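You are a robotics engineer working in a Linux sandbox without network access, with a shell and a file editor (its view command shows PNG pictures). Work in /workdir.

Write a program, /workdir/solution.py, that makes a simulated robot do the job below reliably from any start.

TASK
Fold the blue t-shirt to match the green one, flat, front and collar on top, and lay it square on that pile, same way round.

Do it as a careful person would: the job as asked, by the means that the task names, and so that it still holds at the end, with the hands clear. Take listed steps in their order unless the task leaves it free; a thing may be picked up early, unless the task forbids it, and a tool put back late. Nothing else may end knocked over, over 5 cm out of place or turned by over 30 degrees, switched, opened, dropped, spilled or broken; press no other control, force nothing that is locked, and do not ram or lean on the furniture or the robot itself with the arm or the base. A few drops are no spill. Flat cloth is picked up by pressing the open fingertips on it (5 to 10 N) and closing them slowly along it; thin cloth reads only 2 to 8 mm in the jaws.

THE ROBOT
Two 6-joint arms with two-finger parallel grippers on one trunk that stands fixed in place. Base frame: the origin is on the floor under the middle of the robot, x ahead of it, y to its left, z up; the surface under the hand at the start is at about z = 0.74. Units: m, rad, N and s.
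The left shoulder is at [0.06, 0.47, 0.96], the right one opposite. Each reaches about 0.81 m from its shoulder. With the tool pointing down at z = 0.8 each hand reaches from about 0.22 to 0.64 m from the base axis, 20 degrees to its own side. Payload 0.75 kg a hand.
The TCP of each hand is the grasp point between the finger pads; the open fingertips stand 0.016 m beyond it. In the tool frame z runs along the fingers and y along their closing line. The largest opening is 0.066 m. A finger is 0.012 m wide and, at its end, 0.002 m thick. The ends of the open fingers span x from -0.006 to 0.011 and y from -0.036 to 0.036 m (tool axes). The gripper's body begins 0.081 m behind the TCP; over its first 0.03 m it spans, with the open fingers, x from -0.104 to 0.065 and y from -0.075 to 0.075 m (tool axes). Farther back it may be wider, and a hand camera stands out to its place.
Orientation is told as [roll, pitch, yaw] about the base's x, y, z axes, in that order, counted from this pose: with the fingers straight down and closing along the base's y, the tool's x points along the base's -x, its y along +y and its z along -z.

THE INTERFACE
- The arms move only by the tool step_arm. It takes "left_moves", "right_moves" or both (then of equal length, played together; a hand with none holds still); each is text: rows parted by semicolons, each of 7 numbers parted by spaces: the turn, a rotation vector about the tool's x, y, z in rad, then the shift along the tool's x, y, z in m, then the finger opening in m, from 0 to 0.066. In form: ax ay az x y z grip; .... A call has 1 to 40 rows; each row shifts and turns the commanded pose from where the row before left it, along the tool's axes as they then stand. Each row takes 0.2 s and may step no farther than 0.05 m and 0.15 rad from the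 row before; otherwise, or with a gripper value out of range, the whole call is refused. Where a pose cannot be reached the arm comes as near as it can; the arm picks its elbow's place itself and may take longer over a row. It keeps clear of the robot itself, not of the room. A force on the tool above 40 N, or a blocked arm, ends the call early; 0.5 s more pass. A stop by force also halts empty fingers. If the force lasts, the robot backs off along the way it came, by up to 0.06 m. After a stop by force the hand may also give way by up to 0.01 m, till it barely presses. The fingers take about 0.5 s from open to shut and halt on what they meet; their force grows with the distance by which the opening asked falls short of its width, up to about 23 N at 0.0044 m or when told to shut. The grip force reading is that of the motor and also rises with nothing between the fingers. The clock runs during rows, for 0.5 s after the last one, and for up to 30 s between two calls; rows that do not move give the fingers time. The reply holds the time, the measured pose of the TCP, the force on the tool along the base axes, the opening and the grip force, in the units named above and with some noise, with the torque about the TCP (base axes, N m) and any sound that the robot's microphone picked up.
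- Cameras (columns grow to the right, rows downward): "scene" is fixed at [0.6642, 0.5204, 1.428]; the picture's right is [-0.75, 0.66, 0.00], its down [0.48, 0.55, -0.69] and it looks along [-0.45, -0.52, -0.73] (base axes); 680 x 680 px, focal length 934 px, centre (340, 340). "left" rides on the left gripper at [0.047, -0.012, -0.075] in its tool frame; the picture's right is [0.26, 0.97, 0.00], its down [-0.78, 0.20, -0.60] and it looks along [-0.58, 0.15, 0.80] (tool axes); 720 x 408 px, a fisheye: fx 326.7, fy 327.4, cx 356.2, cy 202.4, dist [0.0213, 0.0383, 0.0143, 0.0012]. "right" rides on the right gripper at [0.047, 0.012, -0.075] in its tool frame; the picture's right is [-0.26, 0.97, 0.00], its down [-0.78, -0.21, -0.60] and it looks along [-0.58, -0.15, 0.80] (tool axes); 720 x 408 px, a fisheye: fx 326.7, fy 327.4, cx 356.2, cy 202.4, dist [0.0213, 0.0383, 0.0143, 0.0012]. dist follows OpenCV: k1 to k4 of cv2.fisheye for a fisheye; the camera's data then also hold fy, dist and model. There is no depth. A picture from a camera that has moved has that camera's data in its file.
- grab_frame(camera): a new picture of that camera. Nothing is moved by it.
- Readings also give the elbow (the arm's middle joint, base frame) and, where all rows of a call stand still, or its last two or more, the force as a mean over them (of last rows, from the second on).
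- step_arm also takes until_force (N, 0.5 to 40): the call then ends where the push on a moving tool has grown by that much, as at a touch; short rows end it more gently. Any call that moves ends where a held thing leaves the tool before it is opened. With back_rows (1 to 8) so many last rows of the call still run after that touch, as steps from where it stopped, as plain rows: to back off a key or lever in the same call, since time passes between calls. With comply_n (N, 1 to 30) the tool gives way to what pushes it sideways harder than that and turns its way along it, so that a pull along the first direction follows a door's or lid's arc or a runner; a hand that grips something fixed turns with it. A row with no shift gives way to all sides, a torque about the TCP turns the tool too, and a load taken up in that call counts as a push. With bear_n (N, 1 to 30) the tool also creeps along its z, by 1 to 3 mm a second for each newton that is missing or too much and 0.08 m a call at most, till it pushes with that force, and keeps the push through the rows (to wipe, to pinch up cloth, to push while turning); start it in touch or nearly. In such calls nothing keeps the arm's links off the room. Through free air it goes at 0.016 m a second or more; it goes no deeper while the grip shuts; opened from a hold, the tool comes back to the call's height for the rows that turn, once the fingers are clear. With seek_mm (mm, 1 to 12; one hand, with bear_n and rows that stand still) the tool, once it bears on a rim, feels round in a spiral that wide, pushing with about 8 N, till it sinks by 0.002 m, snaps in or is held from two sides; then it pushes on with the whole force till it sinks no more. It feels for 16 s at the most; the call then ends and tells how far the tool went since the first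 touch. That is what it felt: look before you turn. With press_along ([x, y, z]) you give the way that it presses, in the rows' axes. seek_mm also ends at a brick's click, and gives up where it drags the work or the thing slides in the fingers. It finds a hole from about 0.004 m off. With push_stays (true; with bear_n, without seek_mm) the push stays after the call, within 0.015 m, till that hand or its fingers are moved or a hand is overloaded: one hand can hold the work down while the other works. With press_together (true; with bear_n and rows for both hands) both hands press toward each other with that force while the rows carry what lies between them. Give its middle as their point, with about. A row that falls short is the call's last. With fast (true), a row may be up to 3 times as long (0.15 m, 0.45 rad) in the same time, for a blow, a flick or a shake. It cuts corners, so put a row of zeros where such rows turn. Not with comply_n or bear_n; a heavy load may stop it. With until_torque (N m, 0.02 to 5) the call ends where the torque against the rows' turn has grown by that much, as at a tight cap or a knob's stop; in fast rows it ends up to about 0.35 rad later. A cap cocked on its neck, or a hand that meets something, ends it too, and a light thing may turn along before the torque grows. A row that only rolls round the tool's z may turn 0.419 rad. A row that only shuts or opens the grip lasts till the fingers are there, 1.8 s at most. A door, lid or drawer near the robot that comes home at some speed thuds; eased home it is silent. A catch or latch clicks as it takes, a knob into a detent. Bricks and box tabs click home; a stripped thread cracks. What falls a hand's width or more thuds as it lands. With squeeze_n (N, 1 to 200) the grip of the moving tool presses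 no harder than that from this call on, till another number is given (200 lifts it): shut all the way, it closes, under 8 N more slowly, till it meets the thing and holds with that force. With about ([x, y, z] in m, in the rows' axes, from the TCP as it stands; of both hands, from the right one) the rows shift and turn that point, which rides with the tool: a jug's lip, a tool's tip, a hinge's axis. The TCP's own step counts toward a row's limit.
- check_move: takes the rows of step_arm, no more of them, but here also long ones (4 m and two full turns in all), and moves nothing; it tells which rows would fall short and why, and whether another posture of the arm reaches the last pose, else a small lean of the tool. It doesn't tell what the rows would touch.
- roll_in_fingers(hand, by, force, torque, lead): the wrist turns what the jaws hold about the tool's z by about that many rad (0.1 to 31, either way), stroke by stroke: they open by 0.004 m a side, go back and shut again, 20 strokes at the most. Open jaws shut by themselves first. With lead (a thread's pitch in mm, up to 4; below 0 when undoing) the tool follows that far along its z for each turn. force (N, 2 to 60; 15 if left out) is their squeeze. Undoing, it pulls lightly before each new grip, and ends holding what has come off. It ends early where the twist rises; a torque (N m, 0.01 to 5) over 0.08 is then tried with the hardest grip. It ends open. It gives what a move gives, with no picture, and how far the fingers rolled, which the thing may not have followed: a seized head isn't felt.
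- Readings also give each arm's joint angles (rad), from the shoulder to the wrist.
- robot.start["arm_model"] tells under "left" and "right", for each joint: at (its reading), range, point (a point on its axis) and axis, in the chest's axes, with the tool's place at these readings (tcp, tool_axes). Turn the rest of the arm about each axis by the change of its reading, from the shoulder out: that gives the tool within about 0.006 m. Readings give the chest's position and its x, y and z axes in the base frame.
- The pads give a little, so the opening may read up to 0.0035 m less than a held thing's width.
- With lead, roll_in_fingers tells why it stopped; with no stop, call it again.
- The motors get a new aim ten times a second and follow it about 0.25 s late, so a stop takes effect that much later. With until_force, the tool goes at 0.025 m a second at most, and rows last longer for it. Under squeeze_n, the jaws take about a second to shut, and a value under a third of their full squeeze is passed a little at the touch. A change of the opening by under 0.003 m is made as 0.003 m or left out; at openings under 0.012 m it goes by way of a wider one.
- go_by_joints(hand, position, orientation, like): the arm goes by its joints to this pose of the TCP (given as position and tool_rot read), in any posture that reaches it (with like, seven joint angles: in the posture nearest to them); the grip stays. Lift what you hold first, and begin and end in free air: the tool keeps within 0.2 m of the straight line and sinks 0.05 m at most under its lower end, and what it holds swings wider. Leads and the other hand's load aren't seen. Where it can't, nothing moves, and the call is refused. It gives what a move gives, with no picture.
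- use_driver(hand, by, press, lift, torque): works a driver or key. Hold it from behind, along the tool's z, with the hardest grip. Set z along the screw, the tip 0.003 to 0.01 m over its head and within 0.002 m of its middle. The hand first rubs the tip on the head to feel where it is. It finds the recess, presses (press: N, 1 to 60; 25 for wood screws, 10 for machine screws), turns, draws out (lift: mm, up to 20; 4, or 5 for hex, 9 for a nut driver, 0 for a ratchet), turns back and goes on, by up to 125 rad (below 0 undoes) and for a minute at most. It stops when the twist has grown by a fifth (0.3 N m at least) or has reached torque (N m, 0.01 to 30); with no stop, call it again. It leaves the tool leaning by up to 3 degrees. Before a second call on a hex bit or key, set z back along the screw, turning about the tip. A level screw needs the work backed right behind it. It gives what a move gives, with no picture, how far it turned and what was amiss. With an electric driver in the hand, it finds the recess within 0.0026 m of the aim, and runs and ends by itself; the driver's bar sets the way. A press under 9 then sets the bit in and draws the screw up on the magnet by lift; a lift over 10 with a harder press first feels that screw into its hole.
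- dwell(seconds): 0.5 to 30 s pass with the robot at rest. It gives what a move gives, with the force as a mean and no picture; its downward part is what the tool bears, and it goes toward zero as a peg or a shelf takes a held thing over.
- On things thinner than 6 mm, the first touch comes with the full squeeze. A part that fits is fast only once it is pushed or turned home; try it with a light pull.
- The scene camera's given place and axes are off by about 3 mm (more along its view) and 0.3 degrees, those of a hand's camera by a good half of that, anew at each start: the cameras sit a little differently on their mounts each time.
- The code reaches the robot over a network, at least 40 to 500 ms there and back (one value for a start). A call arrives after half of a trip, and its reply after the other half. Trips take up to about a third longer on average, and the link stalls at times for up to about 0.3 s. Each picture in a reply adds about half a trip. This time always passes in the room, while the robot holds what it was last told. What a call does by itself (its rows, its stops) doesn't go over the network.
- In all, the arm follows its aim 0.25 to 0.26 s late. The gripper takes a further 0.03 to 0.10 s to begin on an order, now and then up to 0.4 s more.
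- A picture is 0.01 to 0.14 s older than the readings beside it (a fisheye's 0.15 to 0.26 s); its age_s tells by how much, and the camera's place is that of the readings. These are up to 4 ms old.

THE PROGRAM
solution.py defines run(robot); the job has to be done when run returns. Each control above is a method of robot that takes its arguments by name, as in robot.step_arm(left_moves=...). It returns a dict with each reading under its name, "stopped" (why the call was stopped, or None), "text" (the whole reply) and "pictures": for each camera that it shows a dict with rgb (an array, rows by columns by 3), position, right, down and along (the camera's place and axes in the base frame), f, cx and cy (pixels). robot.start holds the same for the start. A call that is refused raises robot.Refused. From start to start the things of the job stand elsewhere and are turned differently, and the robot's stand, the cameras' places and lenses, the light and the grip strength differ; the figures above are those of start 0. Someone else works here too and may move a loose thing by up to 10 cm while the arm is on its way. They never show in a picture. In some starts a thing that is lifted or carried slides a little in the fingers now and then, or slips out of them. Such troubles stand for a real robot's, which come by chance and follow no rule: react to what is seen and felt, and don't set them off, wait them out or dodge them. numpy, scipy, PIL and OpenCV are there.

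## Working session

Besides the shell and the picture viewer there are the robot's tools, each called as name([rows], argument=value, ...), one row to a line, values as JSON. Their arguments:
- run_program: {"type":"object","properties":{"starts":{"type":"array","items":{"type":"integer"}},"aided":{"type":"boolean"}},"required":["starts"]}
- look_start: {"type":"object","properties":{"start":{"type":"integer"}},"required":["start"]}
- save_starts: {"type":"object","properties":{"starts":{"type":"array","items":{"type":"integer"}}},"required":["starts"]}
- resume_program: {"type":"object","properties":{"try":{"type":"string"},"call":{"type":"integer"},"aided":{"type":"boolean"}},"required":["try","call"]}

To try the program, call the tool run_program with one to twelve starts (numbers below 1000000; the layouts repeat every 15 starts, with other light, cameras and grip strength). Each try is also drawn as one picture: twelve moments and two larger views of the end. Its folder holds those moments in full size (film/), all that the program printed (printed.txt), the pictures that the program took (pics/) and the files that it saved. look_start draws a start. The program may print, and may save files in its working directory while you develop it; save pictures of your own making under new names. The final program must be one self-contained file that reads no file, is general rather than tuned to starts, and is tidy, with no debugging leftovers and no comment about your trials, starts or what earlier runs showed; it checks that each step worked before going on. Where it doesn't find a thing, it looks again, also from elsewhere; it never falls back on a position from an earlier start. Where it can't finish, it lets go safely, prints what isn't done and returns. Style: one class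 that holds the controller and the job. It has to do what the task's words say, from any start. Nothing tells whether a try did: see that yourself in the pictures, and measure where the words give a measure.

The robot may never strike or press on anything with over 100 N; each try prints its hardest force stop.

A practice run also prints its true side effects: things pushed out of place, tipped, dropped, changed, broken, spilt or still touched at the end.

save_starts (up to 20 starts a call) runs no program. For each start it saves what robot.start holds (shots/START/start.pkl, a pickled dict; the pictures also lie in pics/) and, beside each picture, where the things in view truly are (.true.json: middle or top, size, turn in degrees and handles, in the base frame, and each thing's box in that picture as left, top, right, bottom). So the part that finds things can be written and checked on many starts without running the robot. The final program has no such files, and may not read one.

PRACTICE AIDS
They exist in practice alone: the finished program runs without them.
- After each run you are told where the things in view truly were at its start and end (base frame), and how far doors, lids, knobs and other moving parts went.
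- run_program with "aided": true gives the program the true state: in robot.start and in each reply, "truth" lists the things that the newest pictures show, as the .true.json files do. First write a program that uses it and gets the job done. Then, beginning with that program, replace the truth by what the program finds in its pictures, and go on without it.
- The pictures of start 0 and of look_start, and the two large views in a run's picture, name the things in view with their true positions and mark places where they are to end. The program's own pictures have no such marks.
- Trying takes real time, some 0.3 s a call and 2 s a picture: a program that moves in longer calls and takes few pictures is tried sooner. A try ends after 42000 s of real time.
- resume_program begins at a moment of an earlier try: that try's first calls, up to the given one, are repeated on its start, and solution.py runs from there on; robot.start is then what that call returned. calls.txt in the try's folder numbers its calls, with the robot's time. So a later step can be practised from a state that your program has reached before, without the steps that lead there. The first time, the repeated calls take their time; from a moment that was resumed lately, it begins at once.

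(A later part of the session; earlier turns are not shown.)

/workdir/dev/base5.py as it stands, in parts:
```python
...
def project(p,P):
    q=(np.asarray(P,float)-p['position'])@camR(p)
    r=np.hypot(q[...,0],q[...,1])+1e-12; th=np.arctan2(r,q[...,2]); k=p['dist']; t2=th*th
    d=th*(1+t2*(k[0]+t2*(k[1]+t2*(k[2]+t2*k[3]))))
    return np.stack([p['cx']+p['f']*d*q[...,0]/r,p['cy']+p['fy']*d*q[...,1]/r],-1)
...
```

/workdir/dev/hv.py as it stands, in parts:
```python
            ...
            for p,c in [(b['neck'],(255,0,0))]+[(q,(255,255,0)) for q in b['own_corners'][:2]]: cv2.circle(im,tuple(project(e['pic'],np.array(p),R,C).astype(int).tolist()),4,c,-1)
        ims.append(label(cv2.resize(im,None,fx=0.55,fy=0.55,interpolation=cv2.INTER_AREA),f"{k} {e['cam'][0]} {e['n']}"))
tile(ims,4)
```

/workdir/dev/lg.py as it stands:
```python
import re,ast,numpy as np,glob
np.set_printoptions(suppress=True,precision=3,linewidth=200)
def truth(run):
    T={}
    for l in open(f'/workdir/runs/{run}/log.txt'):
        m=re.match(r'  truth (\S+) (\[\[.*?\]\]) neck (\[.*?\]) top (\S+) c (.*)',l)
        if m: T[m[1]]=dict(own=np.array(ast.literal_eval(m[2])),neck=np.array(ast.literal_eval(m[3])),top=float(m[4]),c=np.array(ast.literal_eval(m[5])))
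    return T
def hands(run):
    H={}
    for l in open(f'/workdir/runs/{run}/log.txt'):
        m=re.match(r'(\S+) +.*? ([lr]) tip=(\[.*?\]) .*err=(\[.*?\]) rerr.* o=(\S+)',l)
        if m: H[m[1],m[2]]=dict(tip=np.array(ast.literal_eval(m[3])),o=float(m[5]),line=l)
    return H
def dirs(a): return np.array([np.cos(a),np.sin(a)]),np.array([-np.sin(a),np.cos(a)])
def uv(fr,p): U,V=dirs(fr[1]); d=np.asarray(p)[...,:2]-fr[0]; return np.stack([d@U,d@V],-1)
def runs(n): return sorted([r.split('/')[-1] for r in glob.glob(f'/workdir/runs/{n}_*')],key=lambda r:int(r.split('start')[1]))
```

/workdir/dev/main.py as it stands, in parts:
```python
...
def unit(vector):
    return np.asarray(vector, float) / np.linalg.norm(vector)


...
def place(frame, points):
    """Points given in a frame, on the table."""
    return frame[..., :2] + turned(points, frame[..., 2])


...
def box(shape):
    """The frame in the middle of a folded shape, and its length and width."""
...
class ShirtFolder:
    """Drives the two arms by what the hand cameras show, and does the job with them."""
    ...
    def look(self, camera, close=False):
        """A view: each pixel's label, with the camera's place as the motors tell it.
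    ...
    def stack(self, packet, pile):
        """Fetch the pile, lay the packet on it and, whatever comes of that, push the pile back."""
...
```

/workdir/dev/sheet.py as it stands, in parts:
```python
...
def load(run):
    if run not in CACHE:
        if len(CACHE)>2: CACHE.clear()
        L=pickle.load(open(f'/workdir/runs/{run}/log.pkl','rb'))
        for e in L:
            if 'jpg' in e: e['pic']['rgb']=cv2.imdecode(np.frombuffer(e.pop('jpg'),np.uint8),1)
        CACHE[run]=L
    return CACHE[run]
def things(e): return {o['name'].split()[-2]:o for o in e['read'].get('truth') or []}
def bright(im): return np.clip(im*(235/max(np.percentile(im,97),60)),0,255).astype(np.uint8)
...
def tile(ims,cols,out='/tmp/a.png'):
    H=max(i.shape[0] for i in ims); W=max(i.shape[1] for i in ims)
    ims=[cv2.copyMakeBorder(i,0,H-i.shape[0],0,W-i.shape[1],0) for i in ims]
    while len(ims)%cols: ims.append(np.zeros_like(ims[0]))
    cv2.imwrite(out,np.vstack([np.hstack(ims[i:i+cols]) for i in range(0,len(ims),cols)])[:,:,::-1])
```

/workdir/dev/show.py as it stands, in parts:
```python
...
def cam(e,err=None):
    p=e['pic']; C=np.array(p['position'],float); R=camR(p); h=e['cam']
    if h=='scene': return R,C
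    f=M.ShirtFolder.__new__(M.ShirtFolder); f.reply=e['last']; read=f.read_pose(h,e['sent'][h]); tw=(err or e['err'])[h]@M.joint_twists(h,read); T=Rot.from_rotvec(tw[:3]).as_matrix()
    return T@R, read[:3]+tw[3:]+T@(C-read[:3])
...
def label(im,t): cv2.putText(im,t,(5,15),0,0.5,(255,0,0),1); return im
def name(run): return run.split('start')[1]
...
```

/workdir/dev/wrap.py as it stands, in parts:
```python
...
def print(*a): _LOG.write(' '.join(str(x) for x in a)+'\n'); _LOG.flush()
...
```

```bash
cd /workdir/dev; export PYTHONPATH=.:$PYTHONPATH; cat > hv3.py <<'E'
import sys
from show import *
ims=[]
for k in sys.argv[2:]:
    L=[e for e in load(f'{sys.argv[1]}_start{k}') if e['tag'] in('Theld','Tshut') and e['cam']!='scene']
    for e in L:
        im=bright(e['pic']['rgb']); R,C=cam(e); b=things(e).get('blue')
        if b:
            for p,c in [(b['neck'],(255,0,0))]+[(q,(255,255,0)) for q in b['own_corners'][:2]]: cv2.circle(im,tuple(project(e['pic'],np.array(p),R,C).astype(int).tolist()),4,c,-1)
        ims.append(label(im,f"{k} {e['tag']} {e['cam'][0]} {e['n']}"))
tile(ims,2)
E
python3 hv3.py 020 15
```

```text
(no output)
```

View /tmp/a.png

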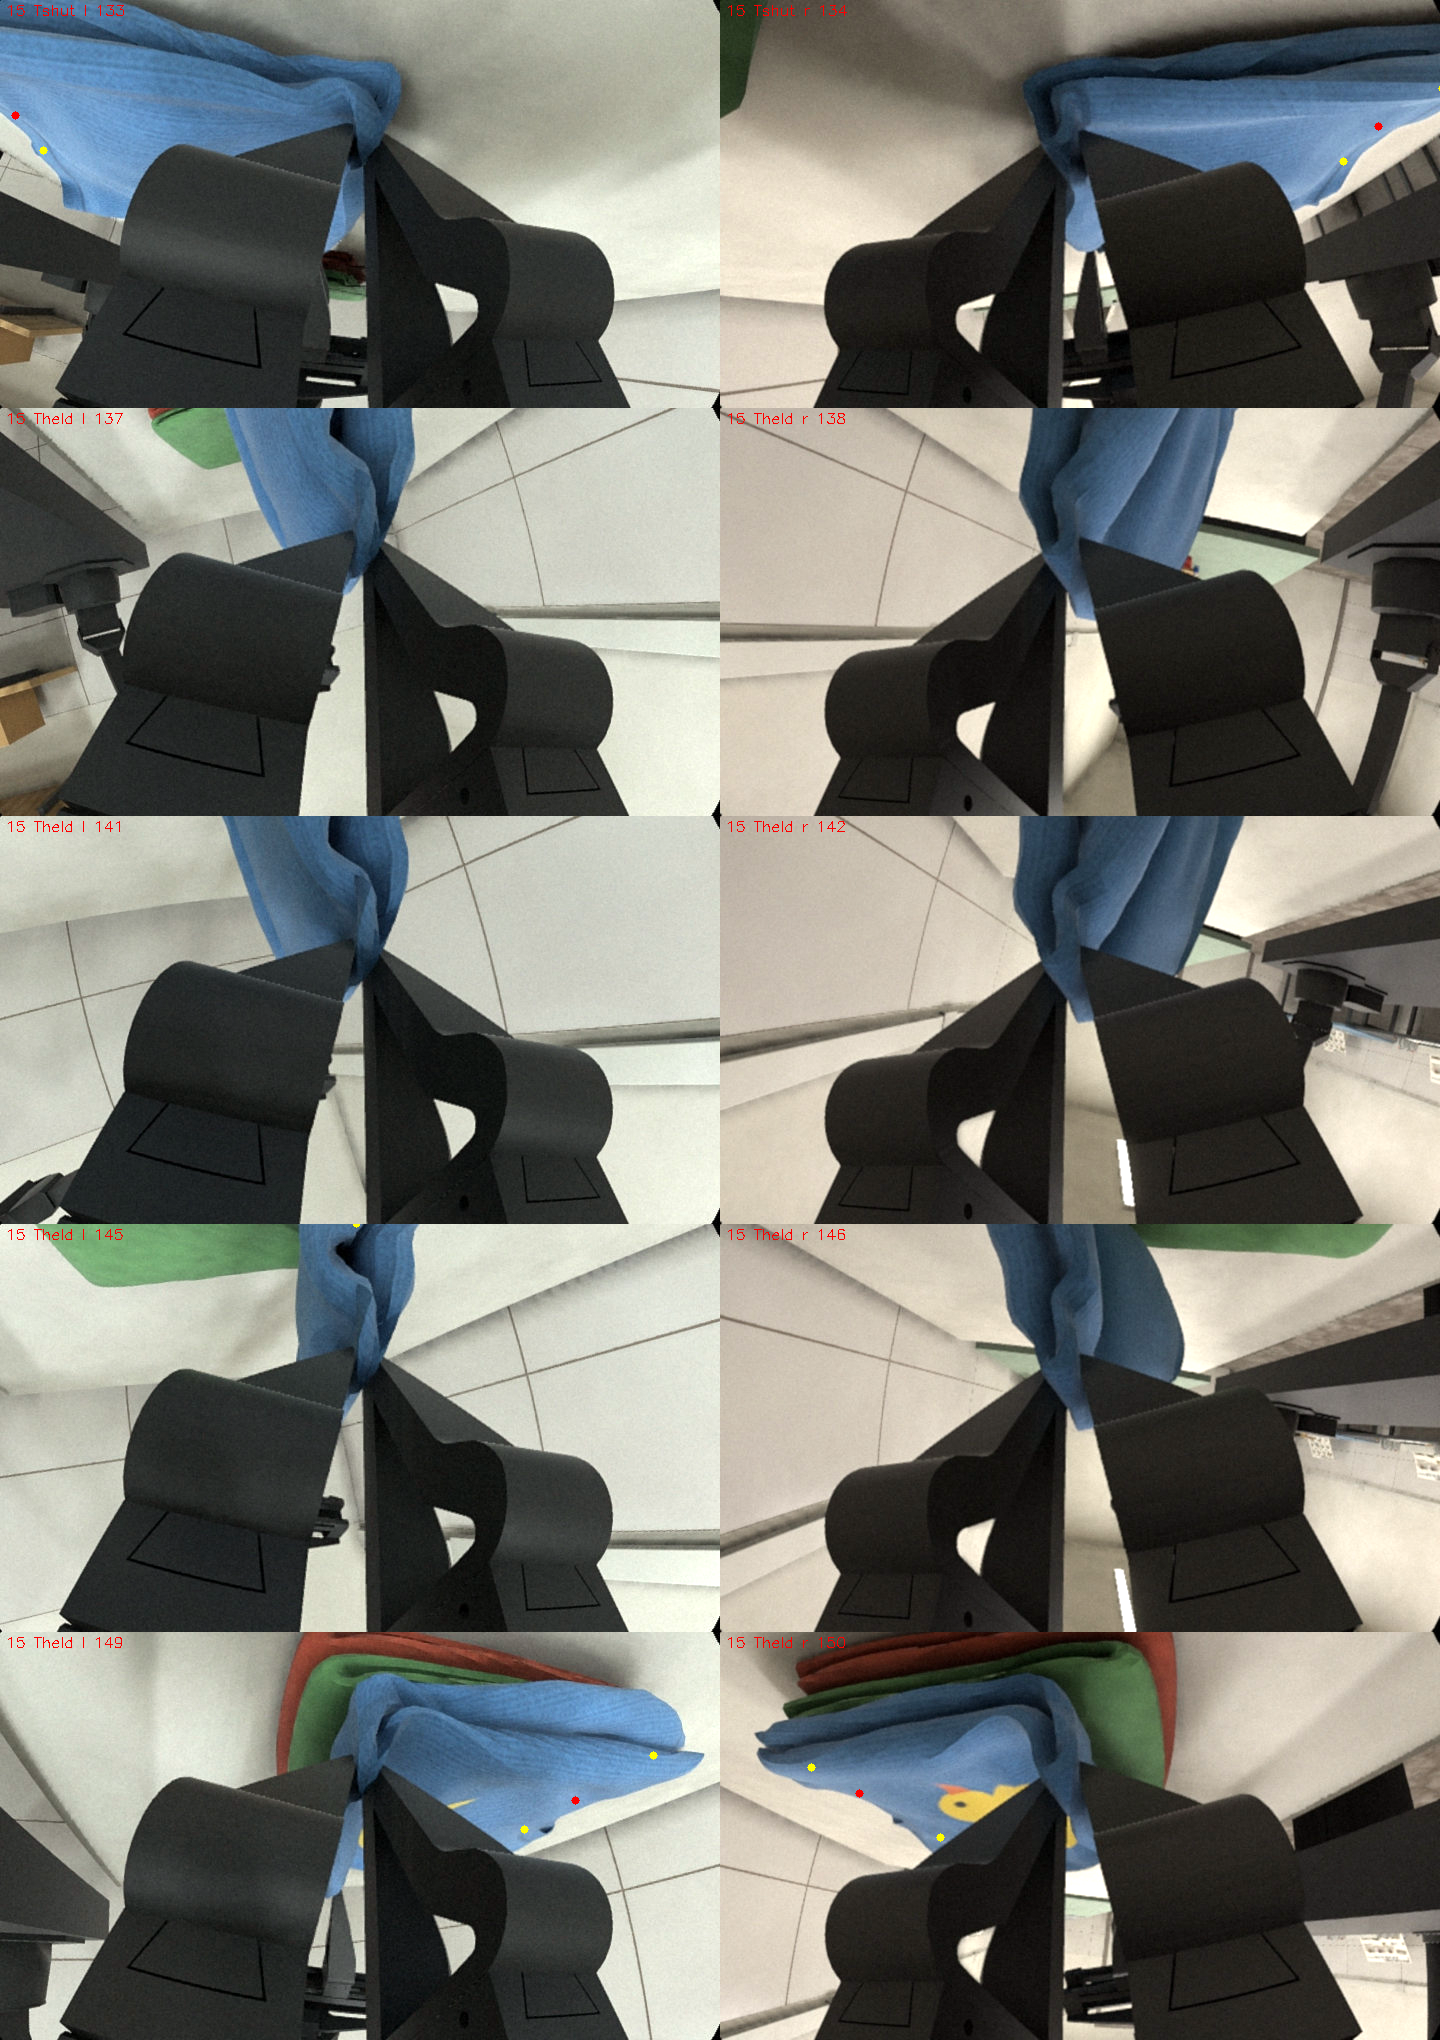

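```bash
cd /workdir/dev; export PYTHONPATH=.:$PYTHONPATH; cat > stage.py <<'E'
import re,ast,sys,numpy as np
from lg import runs
import main as M
from score import end
rows=[]
for n in sys.argv[1:]:
  for r in runs(n):
    L=open(f'/workdir/runs/{r}/log.txt').read().split('\n'); prev=''; o=[]; tips={}; op={}
    for l in L:
        m=re.match(r'  (T\w+) .* ([lr]) tip=(\[.*?\]) .* o=(\S+)',l)
        if m: prev=m[1]; tips[m[2]]=np.array(ast.literal_eval(m[3])); op[m[2]]=float(m[4])
        m=re.match(r'  truth T (\[\[.*?\]\]) neck (\[.*?\]) top (\S+) c (.*)',l)
        if m and len(tips)==2 and prev in('Tpress','Tshut','Theld'):
            own,neck=np.array(ast.literal_eval(m[1])),np.array(ast.literal_eval(m[2])); a,b=tips['l'],tips['r']; e=(a-b)/np.linalg.norm(a-b); eh=M.unit(np.r_[e[:2],0]); mid=(a+b)/2
            if prev=='Tpress': o=[]
            o.append(((neck-mid)@e*1000,(neck-mid)@eh*1000,(own[:2].mean(0)-mid)@e*1000,(a[2]-b[2])*1000,np.linalg.norm(neck-mid)*1000,(op['l']-op['r'])*1000)); prev=''
    if len(o)!=6: print(r,'skip',len(o)); continue
    o=np.array(o); rows.append(o)
    print(r[:3],r[9:].rjust(2),'v',o[:,0].round(),'vh',o[2:4,1].round(),'hem',o[:,2].round(),'dz',o[2:5,3].round(),'d',o[:,4].round(),'do',o[2,5].round(1))
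R=np.array(rows); np.set_printoptions(precision=2,suppress=True,linewidth=200)
X=np.c_[R[:,:,0],R[:,2:4,1],R[:,2,5]]; print('sd',X.std(0),'mean',X.mean(0)); print('corr with final',np.corrcoef(X.T)[5])
for i in range(X.shape[1]):
    p=np.polyfit(X[:,i],X[:,5],1); print(i,p,(np.polyval(p,X[:,i])-X[:,5]).std())
E
python3 stage.py 018 019 020
```

```text
018  0 v [  8.  23. -13. -13.  -9.  -1.] vh [  0. -14.] hem [-13.   0.  -1.   6.  13.  22.] dz [10. -1.  0.] d [206. 197. 220. 219. 209. 206.] do 3.8
018  1 v [10. 10. -4.  3.  5.  7.] vh [-3.  2.] hem [ 2.  0. -1.  6. -3. 14.] dz [ 1. -1. 15.] d [199. 187. 211. 211. 209. 204.] do -0.8
018  2 v [  2.  -6. -16. -15. -10. -24.] vh [-1.  9.] hem [-20. -26.   8.   2.  21.   5.] dz [ 9. 15. -9.] d [200. 190. 210. 210. 193. 192.] do -3.4
018  3 v [-1. -3.  2. 15.  5. -1.] vh [14.  7.] hem [-12. -15. -10.   9.  11.   0.] dz [  7.  -5. -11.] d [210. 197. 215. 212. 193. 194.] do -0.9
018  5 v [27. 21. 11. 17. 23. 18.] vh [20. 18.] hem [53. 47. 27. 28. 34. 34.] dz [  6.   1. -10.] d [203. 194. 213. 213. 205. 197.] do 0.3
018  6 v [11. 10. 19. 22. 32. 27.] vh [19. 24.] hem [-14. -17. -13. -14.   0.   0.] dz [ 0.  1. -4.] d [206. 193. 213. 212. 202. 194.] do -0.3
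018  7 v [21. 24. 31. 30. 33. 57.] vh [39. 33.] hem [-10.  -8. -12. -15.   8.  18.] dz [  6.   3. -11.] d [195. 182. 224. 226. 217. 223.] do 4.1
018  9 v [ 1.  6.  7.  5. 12. 27.] vh [17.  3.] hem [ -2.   3. -10.  -7. -15.   1.] dz [ 6. -1. 17.] d [203. 192. 210. 212. 207. 186.] do 0.0
018 10 v [-5. -1.  3. 15. 17. 14.] vh [7. 7.] hem [  4.   8. -11.   2.   7.   2.] dz [ 3. -5. -5.] d [201. 190. 205. 202. 203. 198.] do -1.1
018 11 v [30. 15. -1. 12. 12. 16.] vh [19. 18.] hem [25. 17. -6.  5. -4. 16.] dz [10.  3. 21.] d [214. 206. 214. 213. 208. 200.] do -0.4
018 13 v [ 1.  3.  4.  3. 14.  7.] vh [17. -4.] hem [-19. -18. -10.  -2.   5.  -7.] dz [  8.  -4. -11.] d [196. 181. 202. 201. 193. 183.] do -0.2
018 14 v [11. 20.  5.  3.  3. 16.] vh [8. 2.] hem [ 8. 13.  9.  8. 18. 12.] dz [  2.  -1. -11.] d [203. 190. 218. 218. 207. 205.] do -0.9
019_start0 skip 0
019_start1 skip 0
019_start2 skip 0
019_start8 skip 0
019_start9 skip 0
019_start12 skip 0
019_start15 skip 0
019_start16 skip 0
019_start17 skip 0
019_start23 skip 0
019_start24 skip 0
019_start27 skip 0
020 15 v [-16. -10. -17. -21.  -4. -12.] vh [ -3. -22.] hem [-17. -11.  -5.  -0.  13.   3.] dz [ 9. -1. -7.] d [195. 181. 207. 206. 198. 194.] do -1.2
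020 16 v [-24. -23. -22. -22. -23. -16.] vh [-15. -19.] hem [-43. -42. -21. -19. -19.  -8.] dz [ 5.  2. 17.] d [181. 167. 199. 199. 199. 189.] do -1.8
020 17 v [-2. -6. -6. -5. 18. 12.] vh [ 5. -2.] hem [-5. -5. -2.  2. 23. 10.] dz [  6.   2. -16.] d [205. 190. 213. 209. 200. 194.] do 2.1
020 18 v [-5. -5. -0.  4.  8. -6.] vh [10. -2.] hem [-4. -3.  4. 10. 18.  7.] dz [ 7. -4.  7.] d [200. 183. 204. 205. 204. 183.] do -1.1
020 19 v [-23.  -7.  -9. -14. -16. -11.] vh [  9. -17.] hem [-33. -18. -17.  -9.  -5. -13.] dz [11. -2. -4.] d [186. 178. 206. 203. 205. 199.] do -1.8
020 20 v [-1. -2. 18. 19. 19. 30.] vh [36. 21.] hem [-13. -14. -10.  -5.  -4.   6.] dz [11.  1. 10.] d [194. 176. 200. 198. 196. 175.] do 1.3
020 21 v [ 1.  4. -8. -5.  3. -9.] vh [-1. -3.] hem [ 2.  5.  8. 10. 23. 11.] dz [ 5.  1. -3.] d [197. 183. 208. 209. 209. 197.] do 0.8
020 22 v [ -6.  -6. -16. -16. -17. -15.] vh [ -4. -15.] hem [-9. -7. -4. -0. -8.  2.] dz [ 7.  1. 16.] d [190. 178. 209. 208. 211. 203.] do 1.3
020 23 v [-16. -14. -15. -13.  -3. -10.] vh [ -8. -22.] hem [-32. -29. -18. -12.   5.  -2.] dz [  5.  -6. -11.] d [200. 185. 206. 207. 201. 190.] do -0.4
020 26 v [18. 14. 28. 31. 30. 35.] vh [30. 20.] hem [-1. -3.  1.  5.  9. 15.] dz [ 1. -7.  6.] d [208. 194. 209. 207. 203. 193.] do 1.7
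020 27 v [-6. -5.  1.  7. 10. 17.] vh [7. 7.] hem [-27. -25.  -8.  -1.   1.  10.] dz [ 4.  0. 15.] d [205. 193. 208. 208. 204. 179.] do 0.8
020 29 v [16. 15.  6.  8. 11.  8.] vh [11. 11.] hem [18. 18.  0. -2.  3. 11.] dz [3. 2. 9.] d [194. 179. 206. 207. 202. 191.] do 0.6
sd [13.91 12.39 13.74 15.2  14.93 18.95 13.09 15.02  1.68] mean [2.27 3.32 0.25 2.92 7.27 7.78 9.69 2.61 0.1 ]
corr with final [0.62 0.63 0.92 0.86 0.87 1.   0.85 0.79 0.57]
0 [0.84 5.87] 14.90440069282927
1 [0.97 4.57] 14.673270715865693
2 [1.27 7.46] 7.445328367058372
3 [1.08 4.64] 9.53798398714021
4 [ 1.1  -0.22] 9.43137654729986
5 [1. 0.] 9.999572891645598e-15
6 [ 1.22 -4.08] 10.104568201059765
7 [1.   5.18] 11.598000869178884
8 [6.37 7.12] 15.618697029256428
```

```bash
cd /workdir/dev; export PYTHONPATH=.:$PYTHONPATH; cat > hs2.py <<'E'
import sys
from show import *
from lg import runs
ims=[]
for n in sys.argv[1:]:
  for r in runs(n):
    L=[e for e in load(r) if e['tag'] in('Tdown',) and e['cam']=='scene']
    for e in L[-1:]:
        im=bright(e['pic']['rgb'])
        ims.append(label(cv2.resize(im,None,fx=0.45,fy=0.45,interpolation=cv2.INTER_AREA),f"{name(r)} {np.round(e['pic']['position'],2)}"))
tile(ims,6)
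E
python3 hs2.py 018 020
```

```text
(no output)
```

View /tmp/a.png

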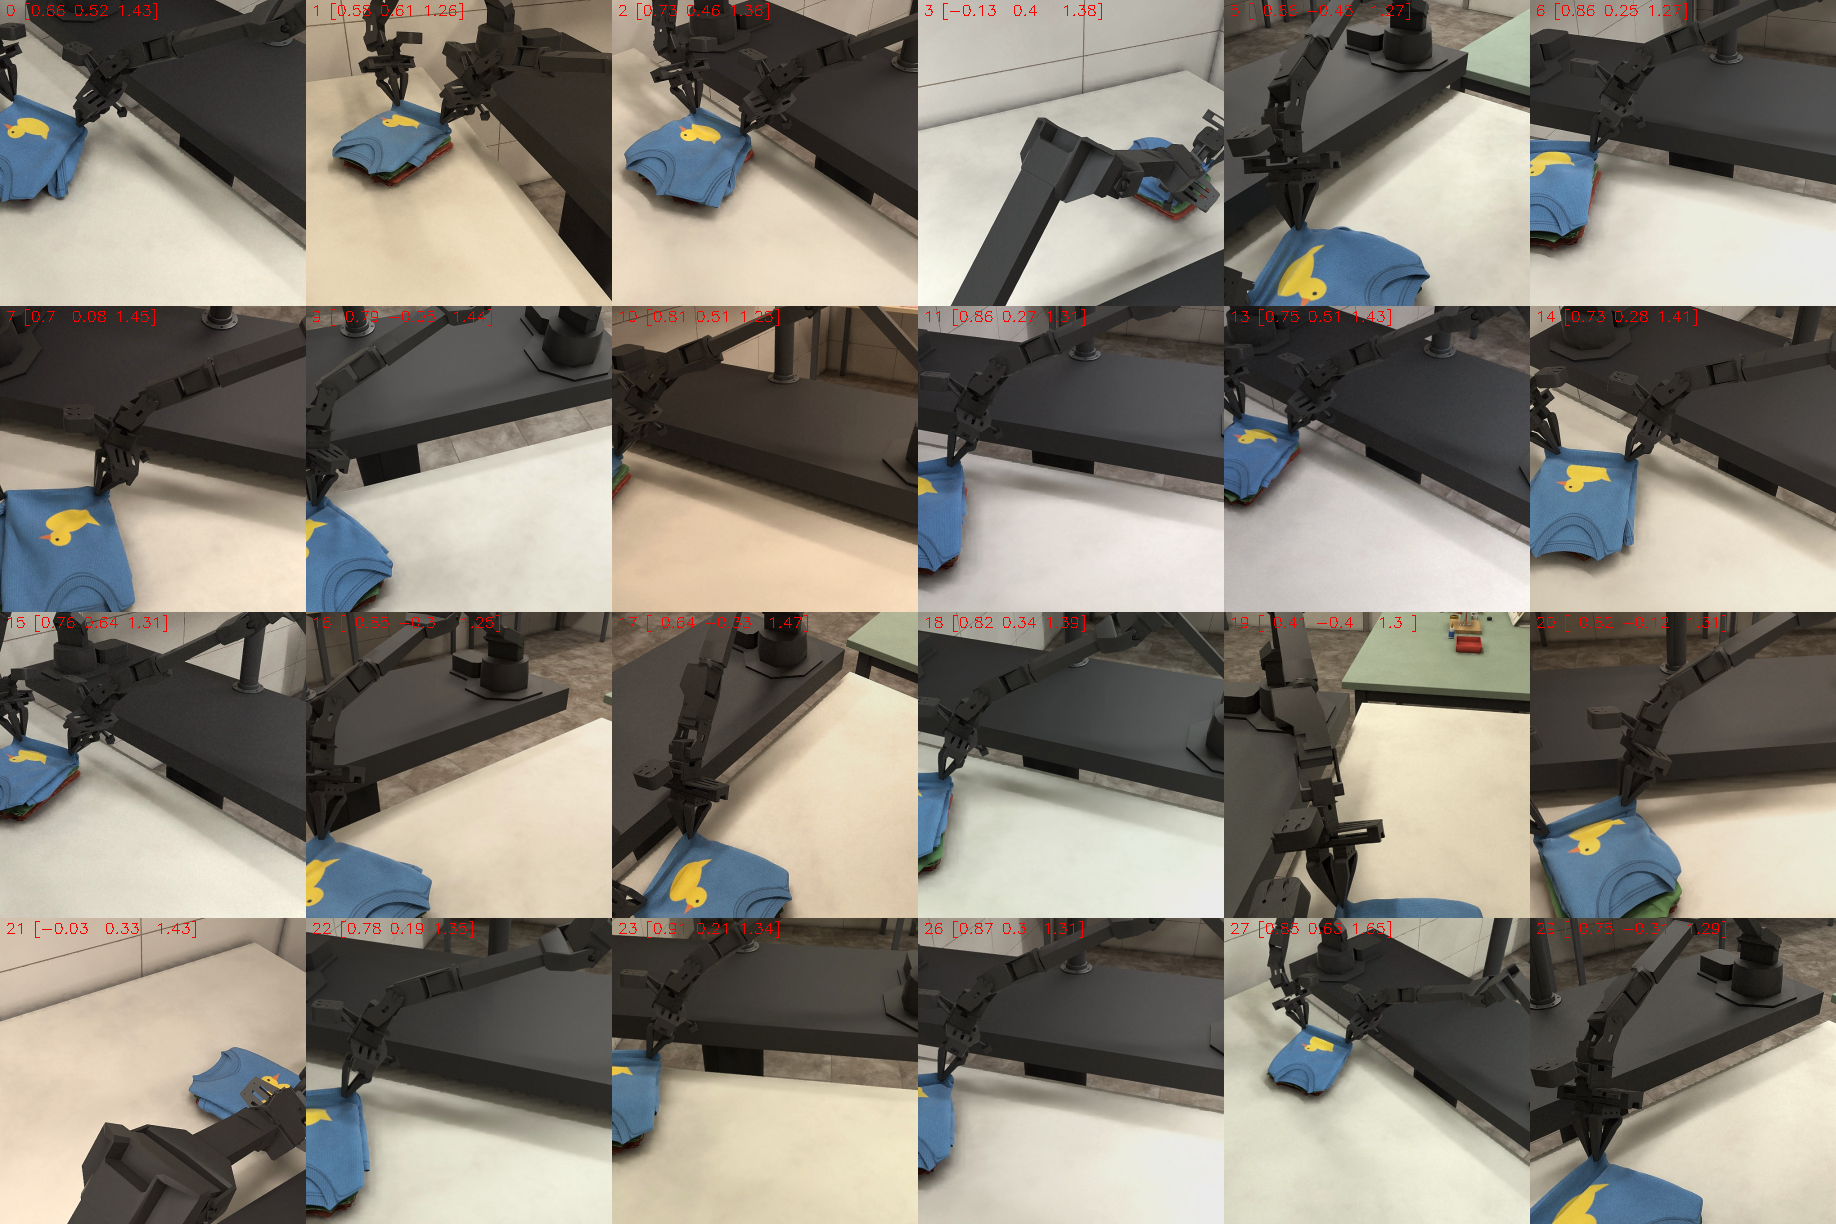

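```bash
cd /workdir/dev; export PYTHONPATH=.:$PYTHONPATH; cat > hv4.py <<'E'
import sys
from show import *
ims=[]
for k in sys.argv[1:]:
    L=[e for e in load(k.replace(':','_start')) if e['tag'] in('Tdown',) and e['cam']!='scene']
    for e in L[-2:]:
        im=bright(e['pic']['rgb']); R,C=cam(e); b=things(e).get('blue')
        ims.append(label(im[:290,(200 if e['cam']=='left' else 0):(720 if e['cam']=='left' else 520)].copy(),f"{k} {e['cam'][0]}"))
tile(ims,4)
E
python3 hv4.py 020:16 020:17 020:18 020:19 020:20 020:21 020:22 020:23 020:26 020:27 018:7 018:2
```

```text
(no output)
```

View /tmp/a.png

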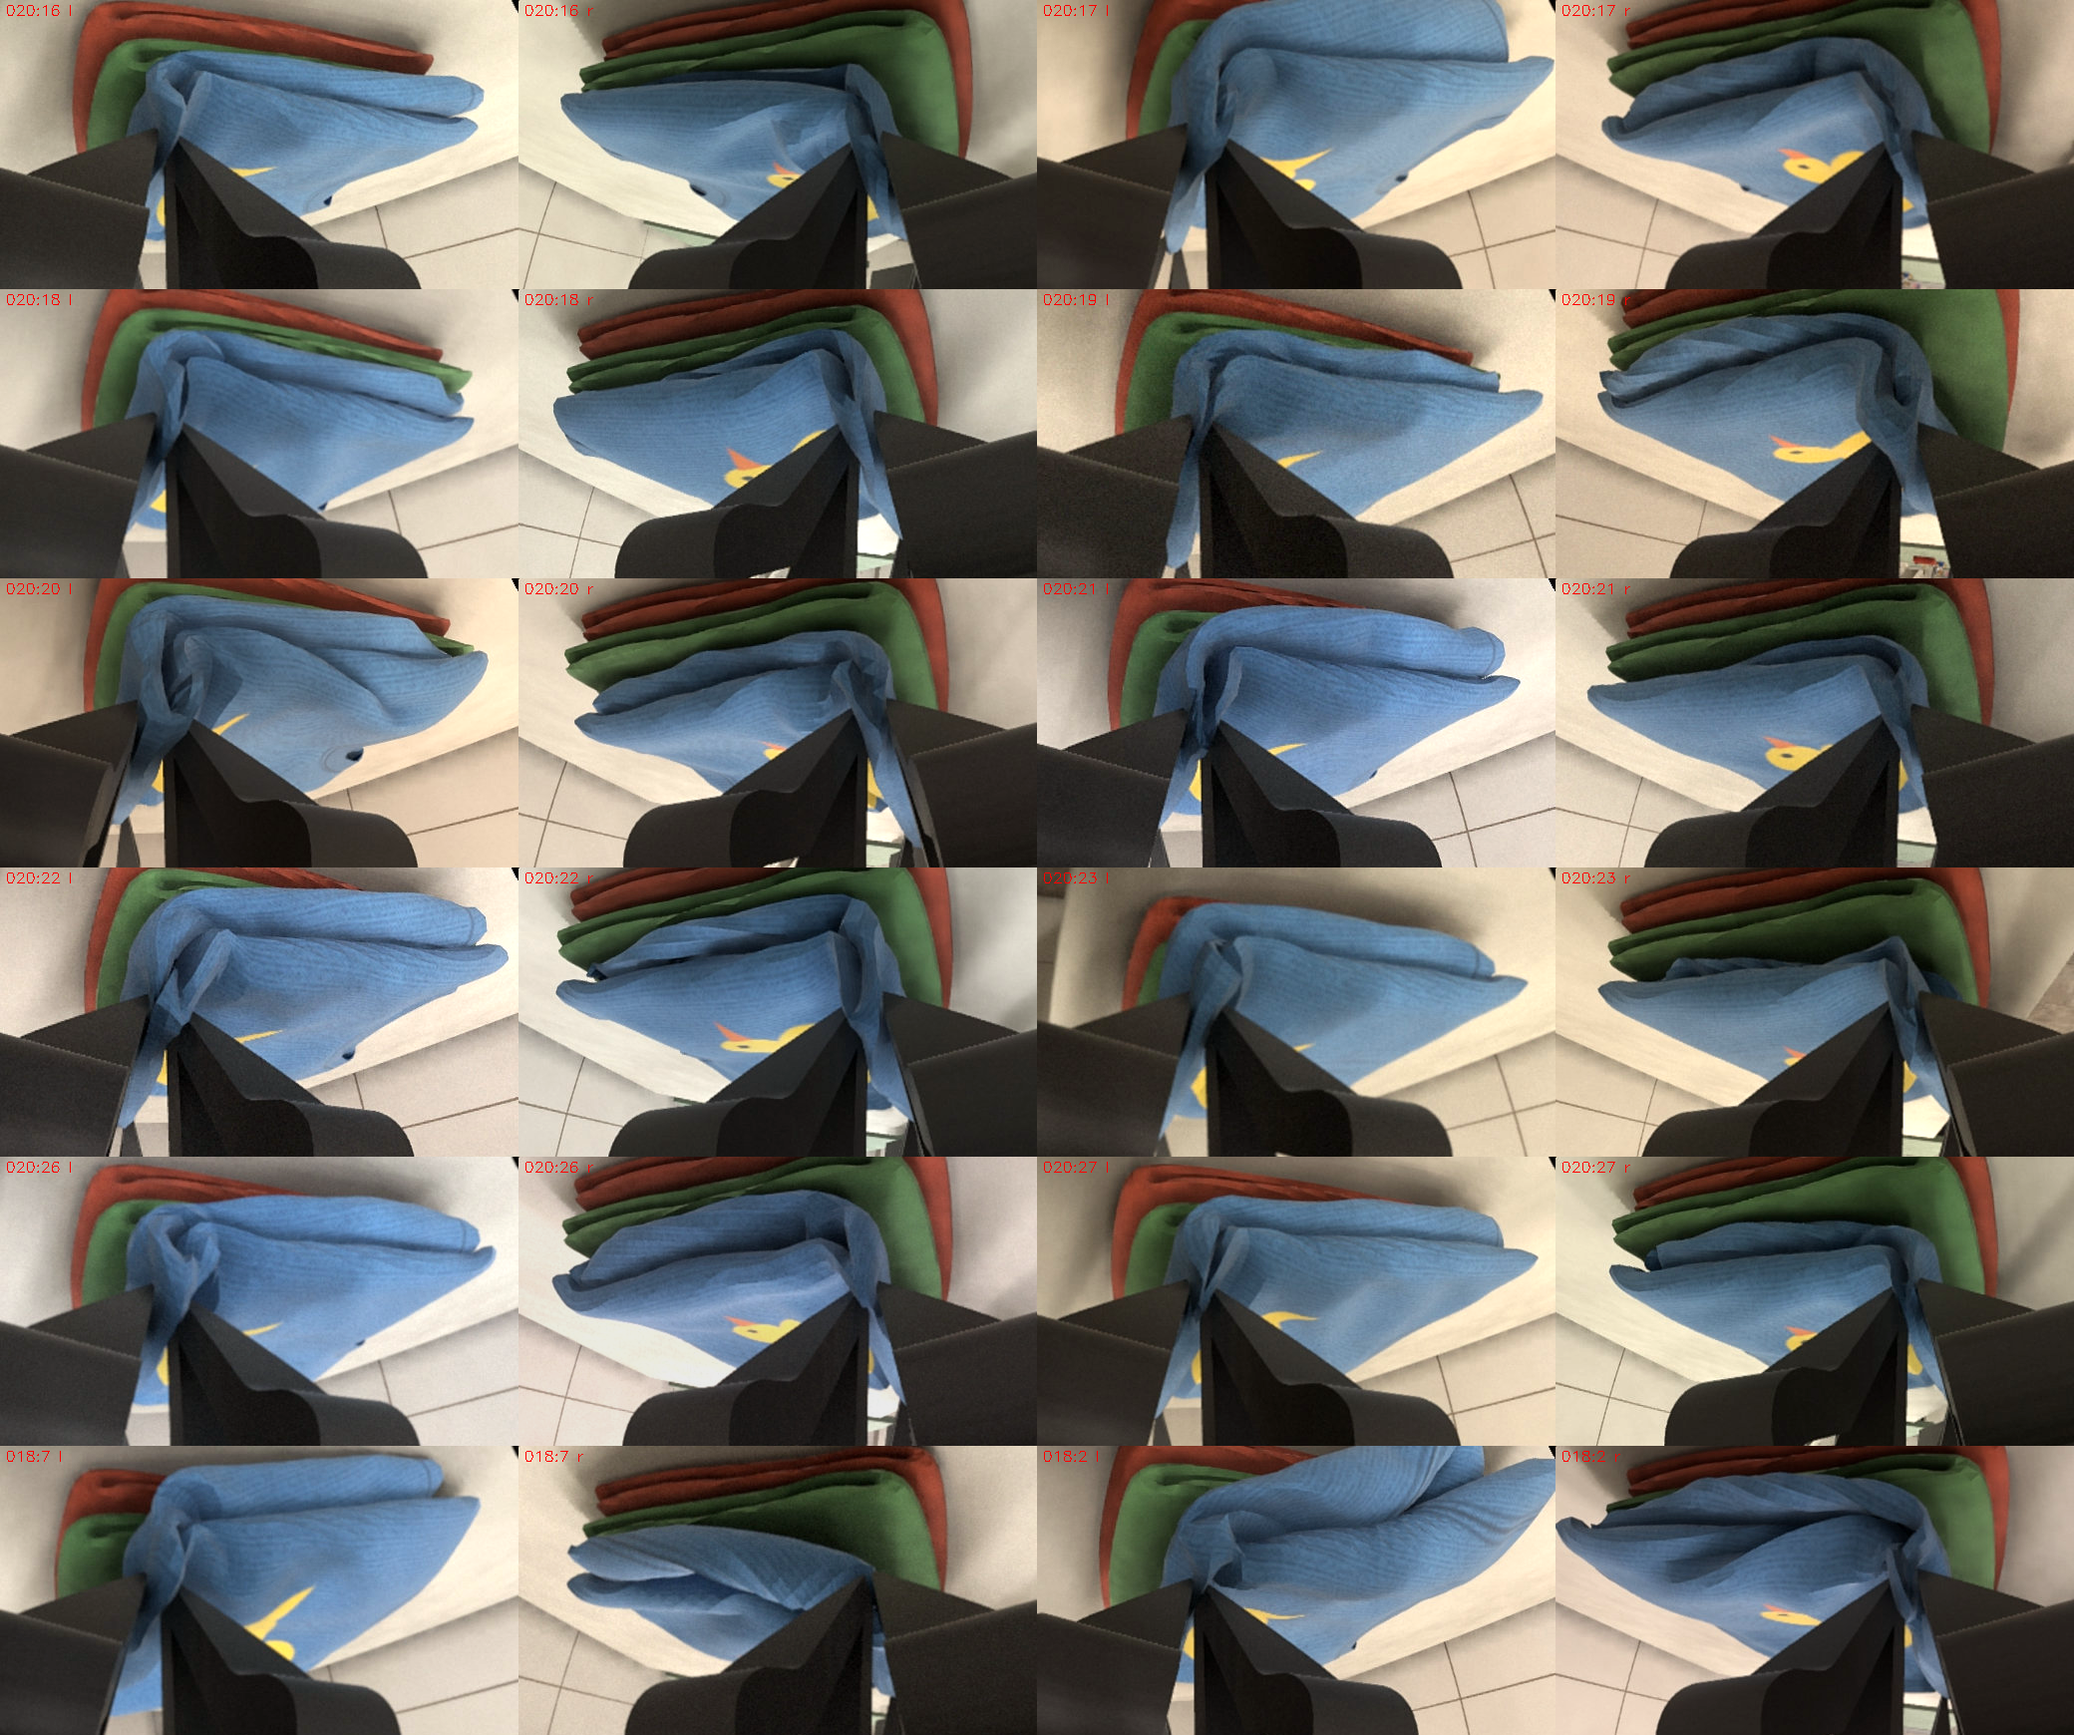

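```bash
cd /workdir/dev; export PYTHONPATH=.:$PYTHONPATH; cat sheet.py | head -50; cat replay.py | head -60; cat > sil.py <<'E'
import sys,re,ast,pickle
from show import *
from lg import runs
from score import end
def view(f,e):
    f.robot=type('R',(),{'grab_frame':staticmethod(lambda camera:{'pictures':{camera:e['pic']}})}); f.reply=e['last']; f.sent=e['sent']; f.joint_errors=e['err']
    v=f.look(e['cam']); v['pic']=e['pic']; return v
def folder():
    f=M.ShirtFolder.__new__(M.ShirtFolder); f.rays={}; f.fingers={}; return f
def data(r):
    L=load(r); i=[j for j,e in enumerate(L) if e['tag']=='Tdown' and e['cam']!='scene'][-2:]
    pile=[e['fit']['shape'] for e in L[:i[0]] if 'fit' in e and e['fit']['colour']==M.GREEN][-1]
    top=[e for e in L[i[1]:] if 'fit' in e][0]
    return [L[j] for j in i],pile,top
if __name__=='__main__':
  ims=[]
  for n in sys.argv[1:]:
    for r in runs(n):
        E,pile,top=data(r); fr,size=M.box(pile); f=folder(); row=[]
        U,W=np.meshgrid(np.arange(0.15,-0.15,-0.001),np.arange(0.15,-0.15,-0.001),indexing='ij'); P=M.place(fr,np.stack([U,W],-1))
        def ort(e,z):
            R,C=cam(e); uv=project(e['pic'],np.dstack([P,np.full_like(U,z)]),R,C).astype(np.float32); return cv2.remap(bright(e['pic']['rgb']),uv[...,0],uv[...,1],cv2.INTER_LINEAR)
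        a=np.where((W>0)[...,None],ort(E[0],0.787),ort(E[1],0.787)).copy(); b=ort(top,0.790)
        for im in a,b: cv2.rectangle(im,(150-94,150-114),(150+94,150+114),(255,255,0),1)
        ims+=[label(a,r),b]
  tile(ims,6)
E
python3 sil.py 020
```

```text
import sys,pickle,numpy as np,cv2
from geo import *
CACHE={}
def load(run):
    if run not in CACHE:
        if len(CACHE)>2: CACHE.clear()
        L=pickle.load(open(f'/workdir/runs/{run}/log.pkl','rb'))
        for e in L:
            if 'jpg' in e: e['pic']['rgb']=cv2.imdecode(np.frombuffer(e.pop('jpg'),np.uint8),1)
        CACHE[run]=L
    return CACHE[run]
def things(e): return {o['name'].split()[-2]:o for o in e['read'].get('truth') or []}
def bright(im): return np.clip(im*(235/max(np.percentile(im,97),60)),0,255).astype(np.uint8)
def sheet(run,cam,tags=None,scale=1.0):
    ims=[]
    for e in load(run):
        if e['cam'] in cam.split(',') and (not tags or e['tag'] in tags):
            im=cv2.resize(bright(e['pic']['rgb']),None,fx=scale,fy=scale,interpolation=cv2.INTER_AREA)
            cv2.putText(im,run.split('start')[1]+' '+e['tag']+' '+e['cam'][0],(5,15),0,0.5,(255,0,0),1); ims.append(im)
    return ims
def tile(ims,cols,out='/tmp/a.png'):
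    H=max(i.shape[0] for i in ims); W=max(i.shape[1] for i in ims)
    ims=[cv2.copyMakeBorder(i,0,H-i.shape[0],0,W-i.shape[1],0) for i in ims]
    while len(ims)%cols: ims.append(np.zeros_like(ims[0]))
    cv2.imwrite(out,np.vstack([np.hstack(ims[i:i+cols]) for i in range(0,len(ims),cols)])[:,:,::-1])
# re-run the fits of a logged run with the present perception
import sys; from show import *; from lg import runs
class Stub:
    def grab_frame(s,camera): return {'pictures':{camera:s.e['pic']}}
def view(f,e):
    f.robot.e=e; f.reply=e['last']; f.sent=e['sent']; f.joint_errors=e['err']; return f.look(e['cam'])
def folder():
    f=M.ShirtFolder.__new__(M.ShirtFolder); f.robot=Stub(); f.rays={}; return f
if __name__=='__main__':
  for r in runs(sys.argv[1]):
    L=load(r); f=folder(); o=r
    for i,e in enumerate(L):
        if 'fit' in e:
            k=e['fit']; vs=[view(f,x) for x in L[i-k['n']+1:i+1]]; sh,share=f.measure(vs,k['colour'],k['z'],k['guess'],k['sweep']); o+=f" {e['tag']}{'g' if k['colour']==M.GREEN else ''}:{share:.2f}"
            if e['tag'] in 'RL' and k['colour']==M.BLUE:
                g=k['guess'].copy(); g[M.CREASE[1 if e['tag']=='L' else -1]]=np.nan; o+='/%.2f'%f.measure(vs,k['colour'],k['z'],g,k['sweep'])[1]
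    print(o)
```

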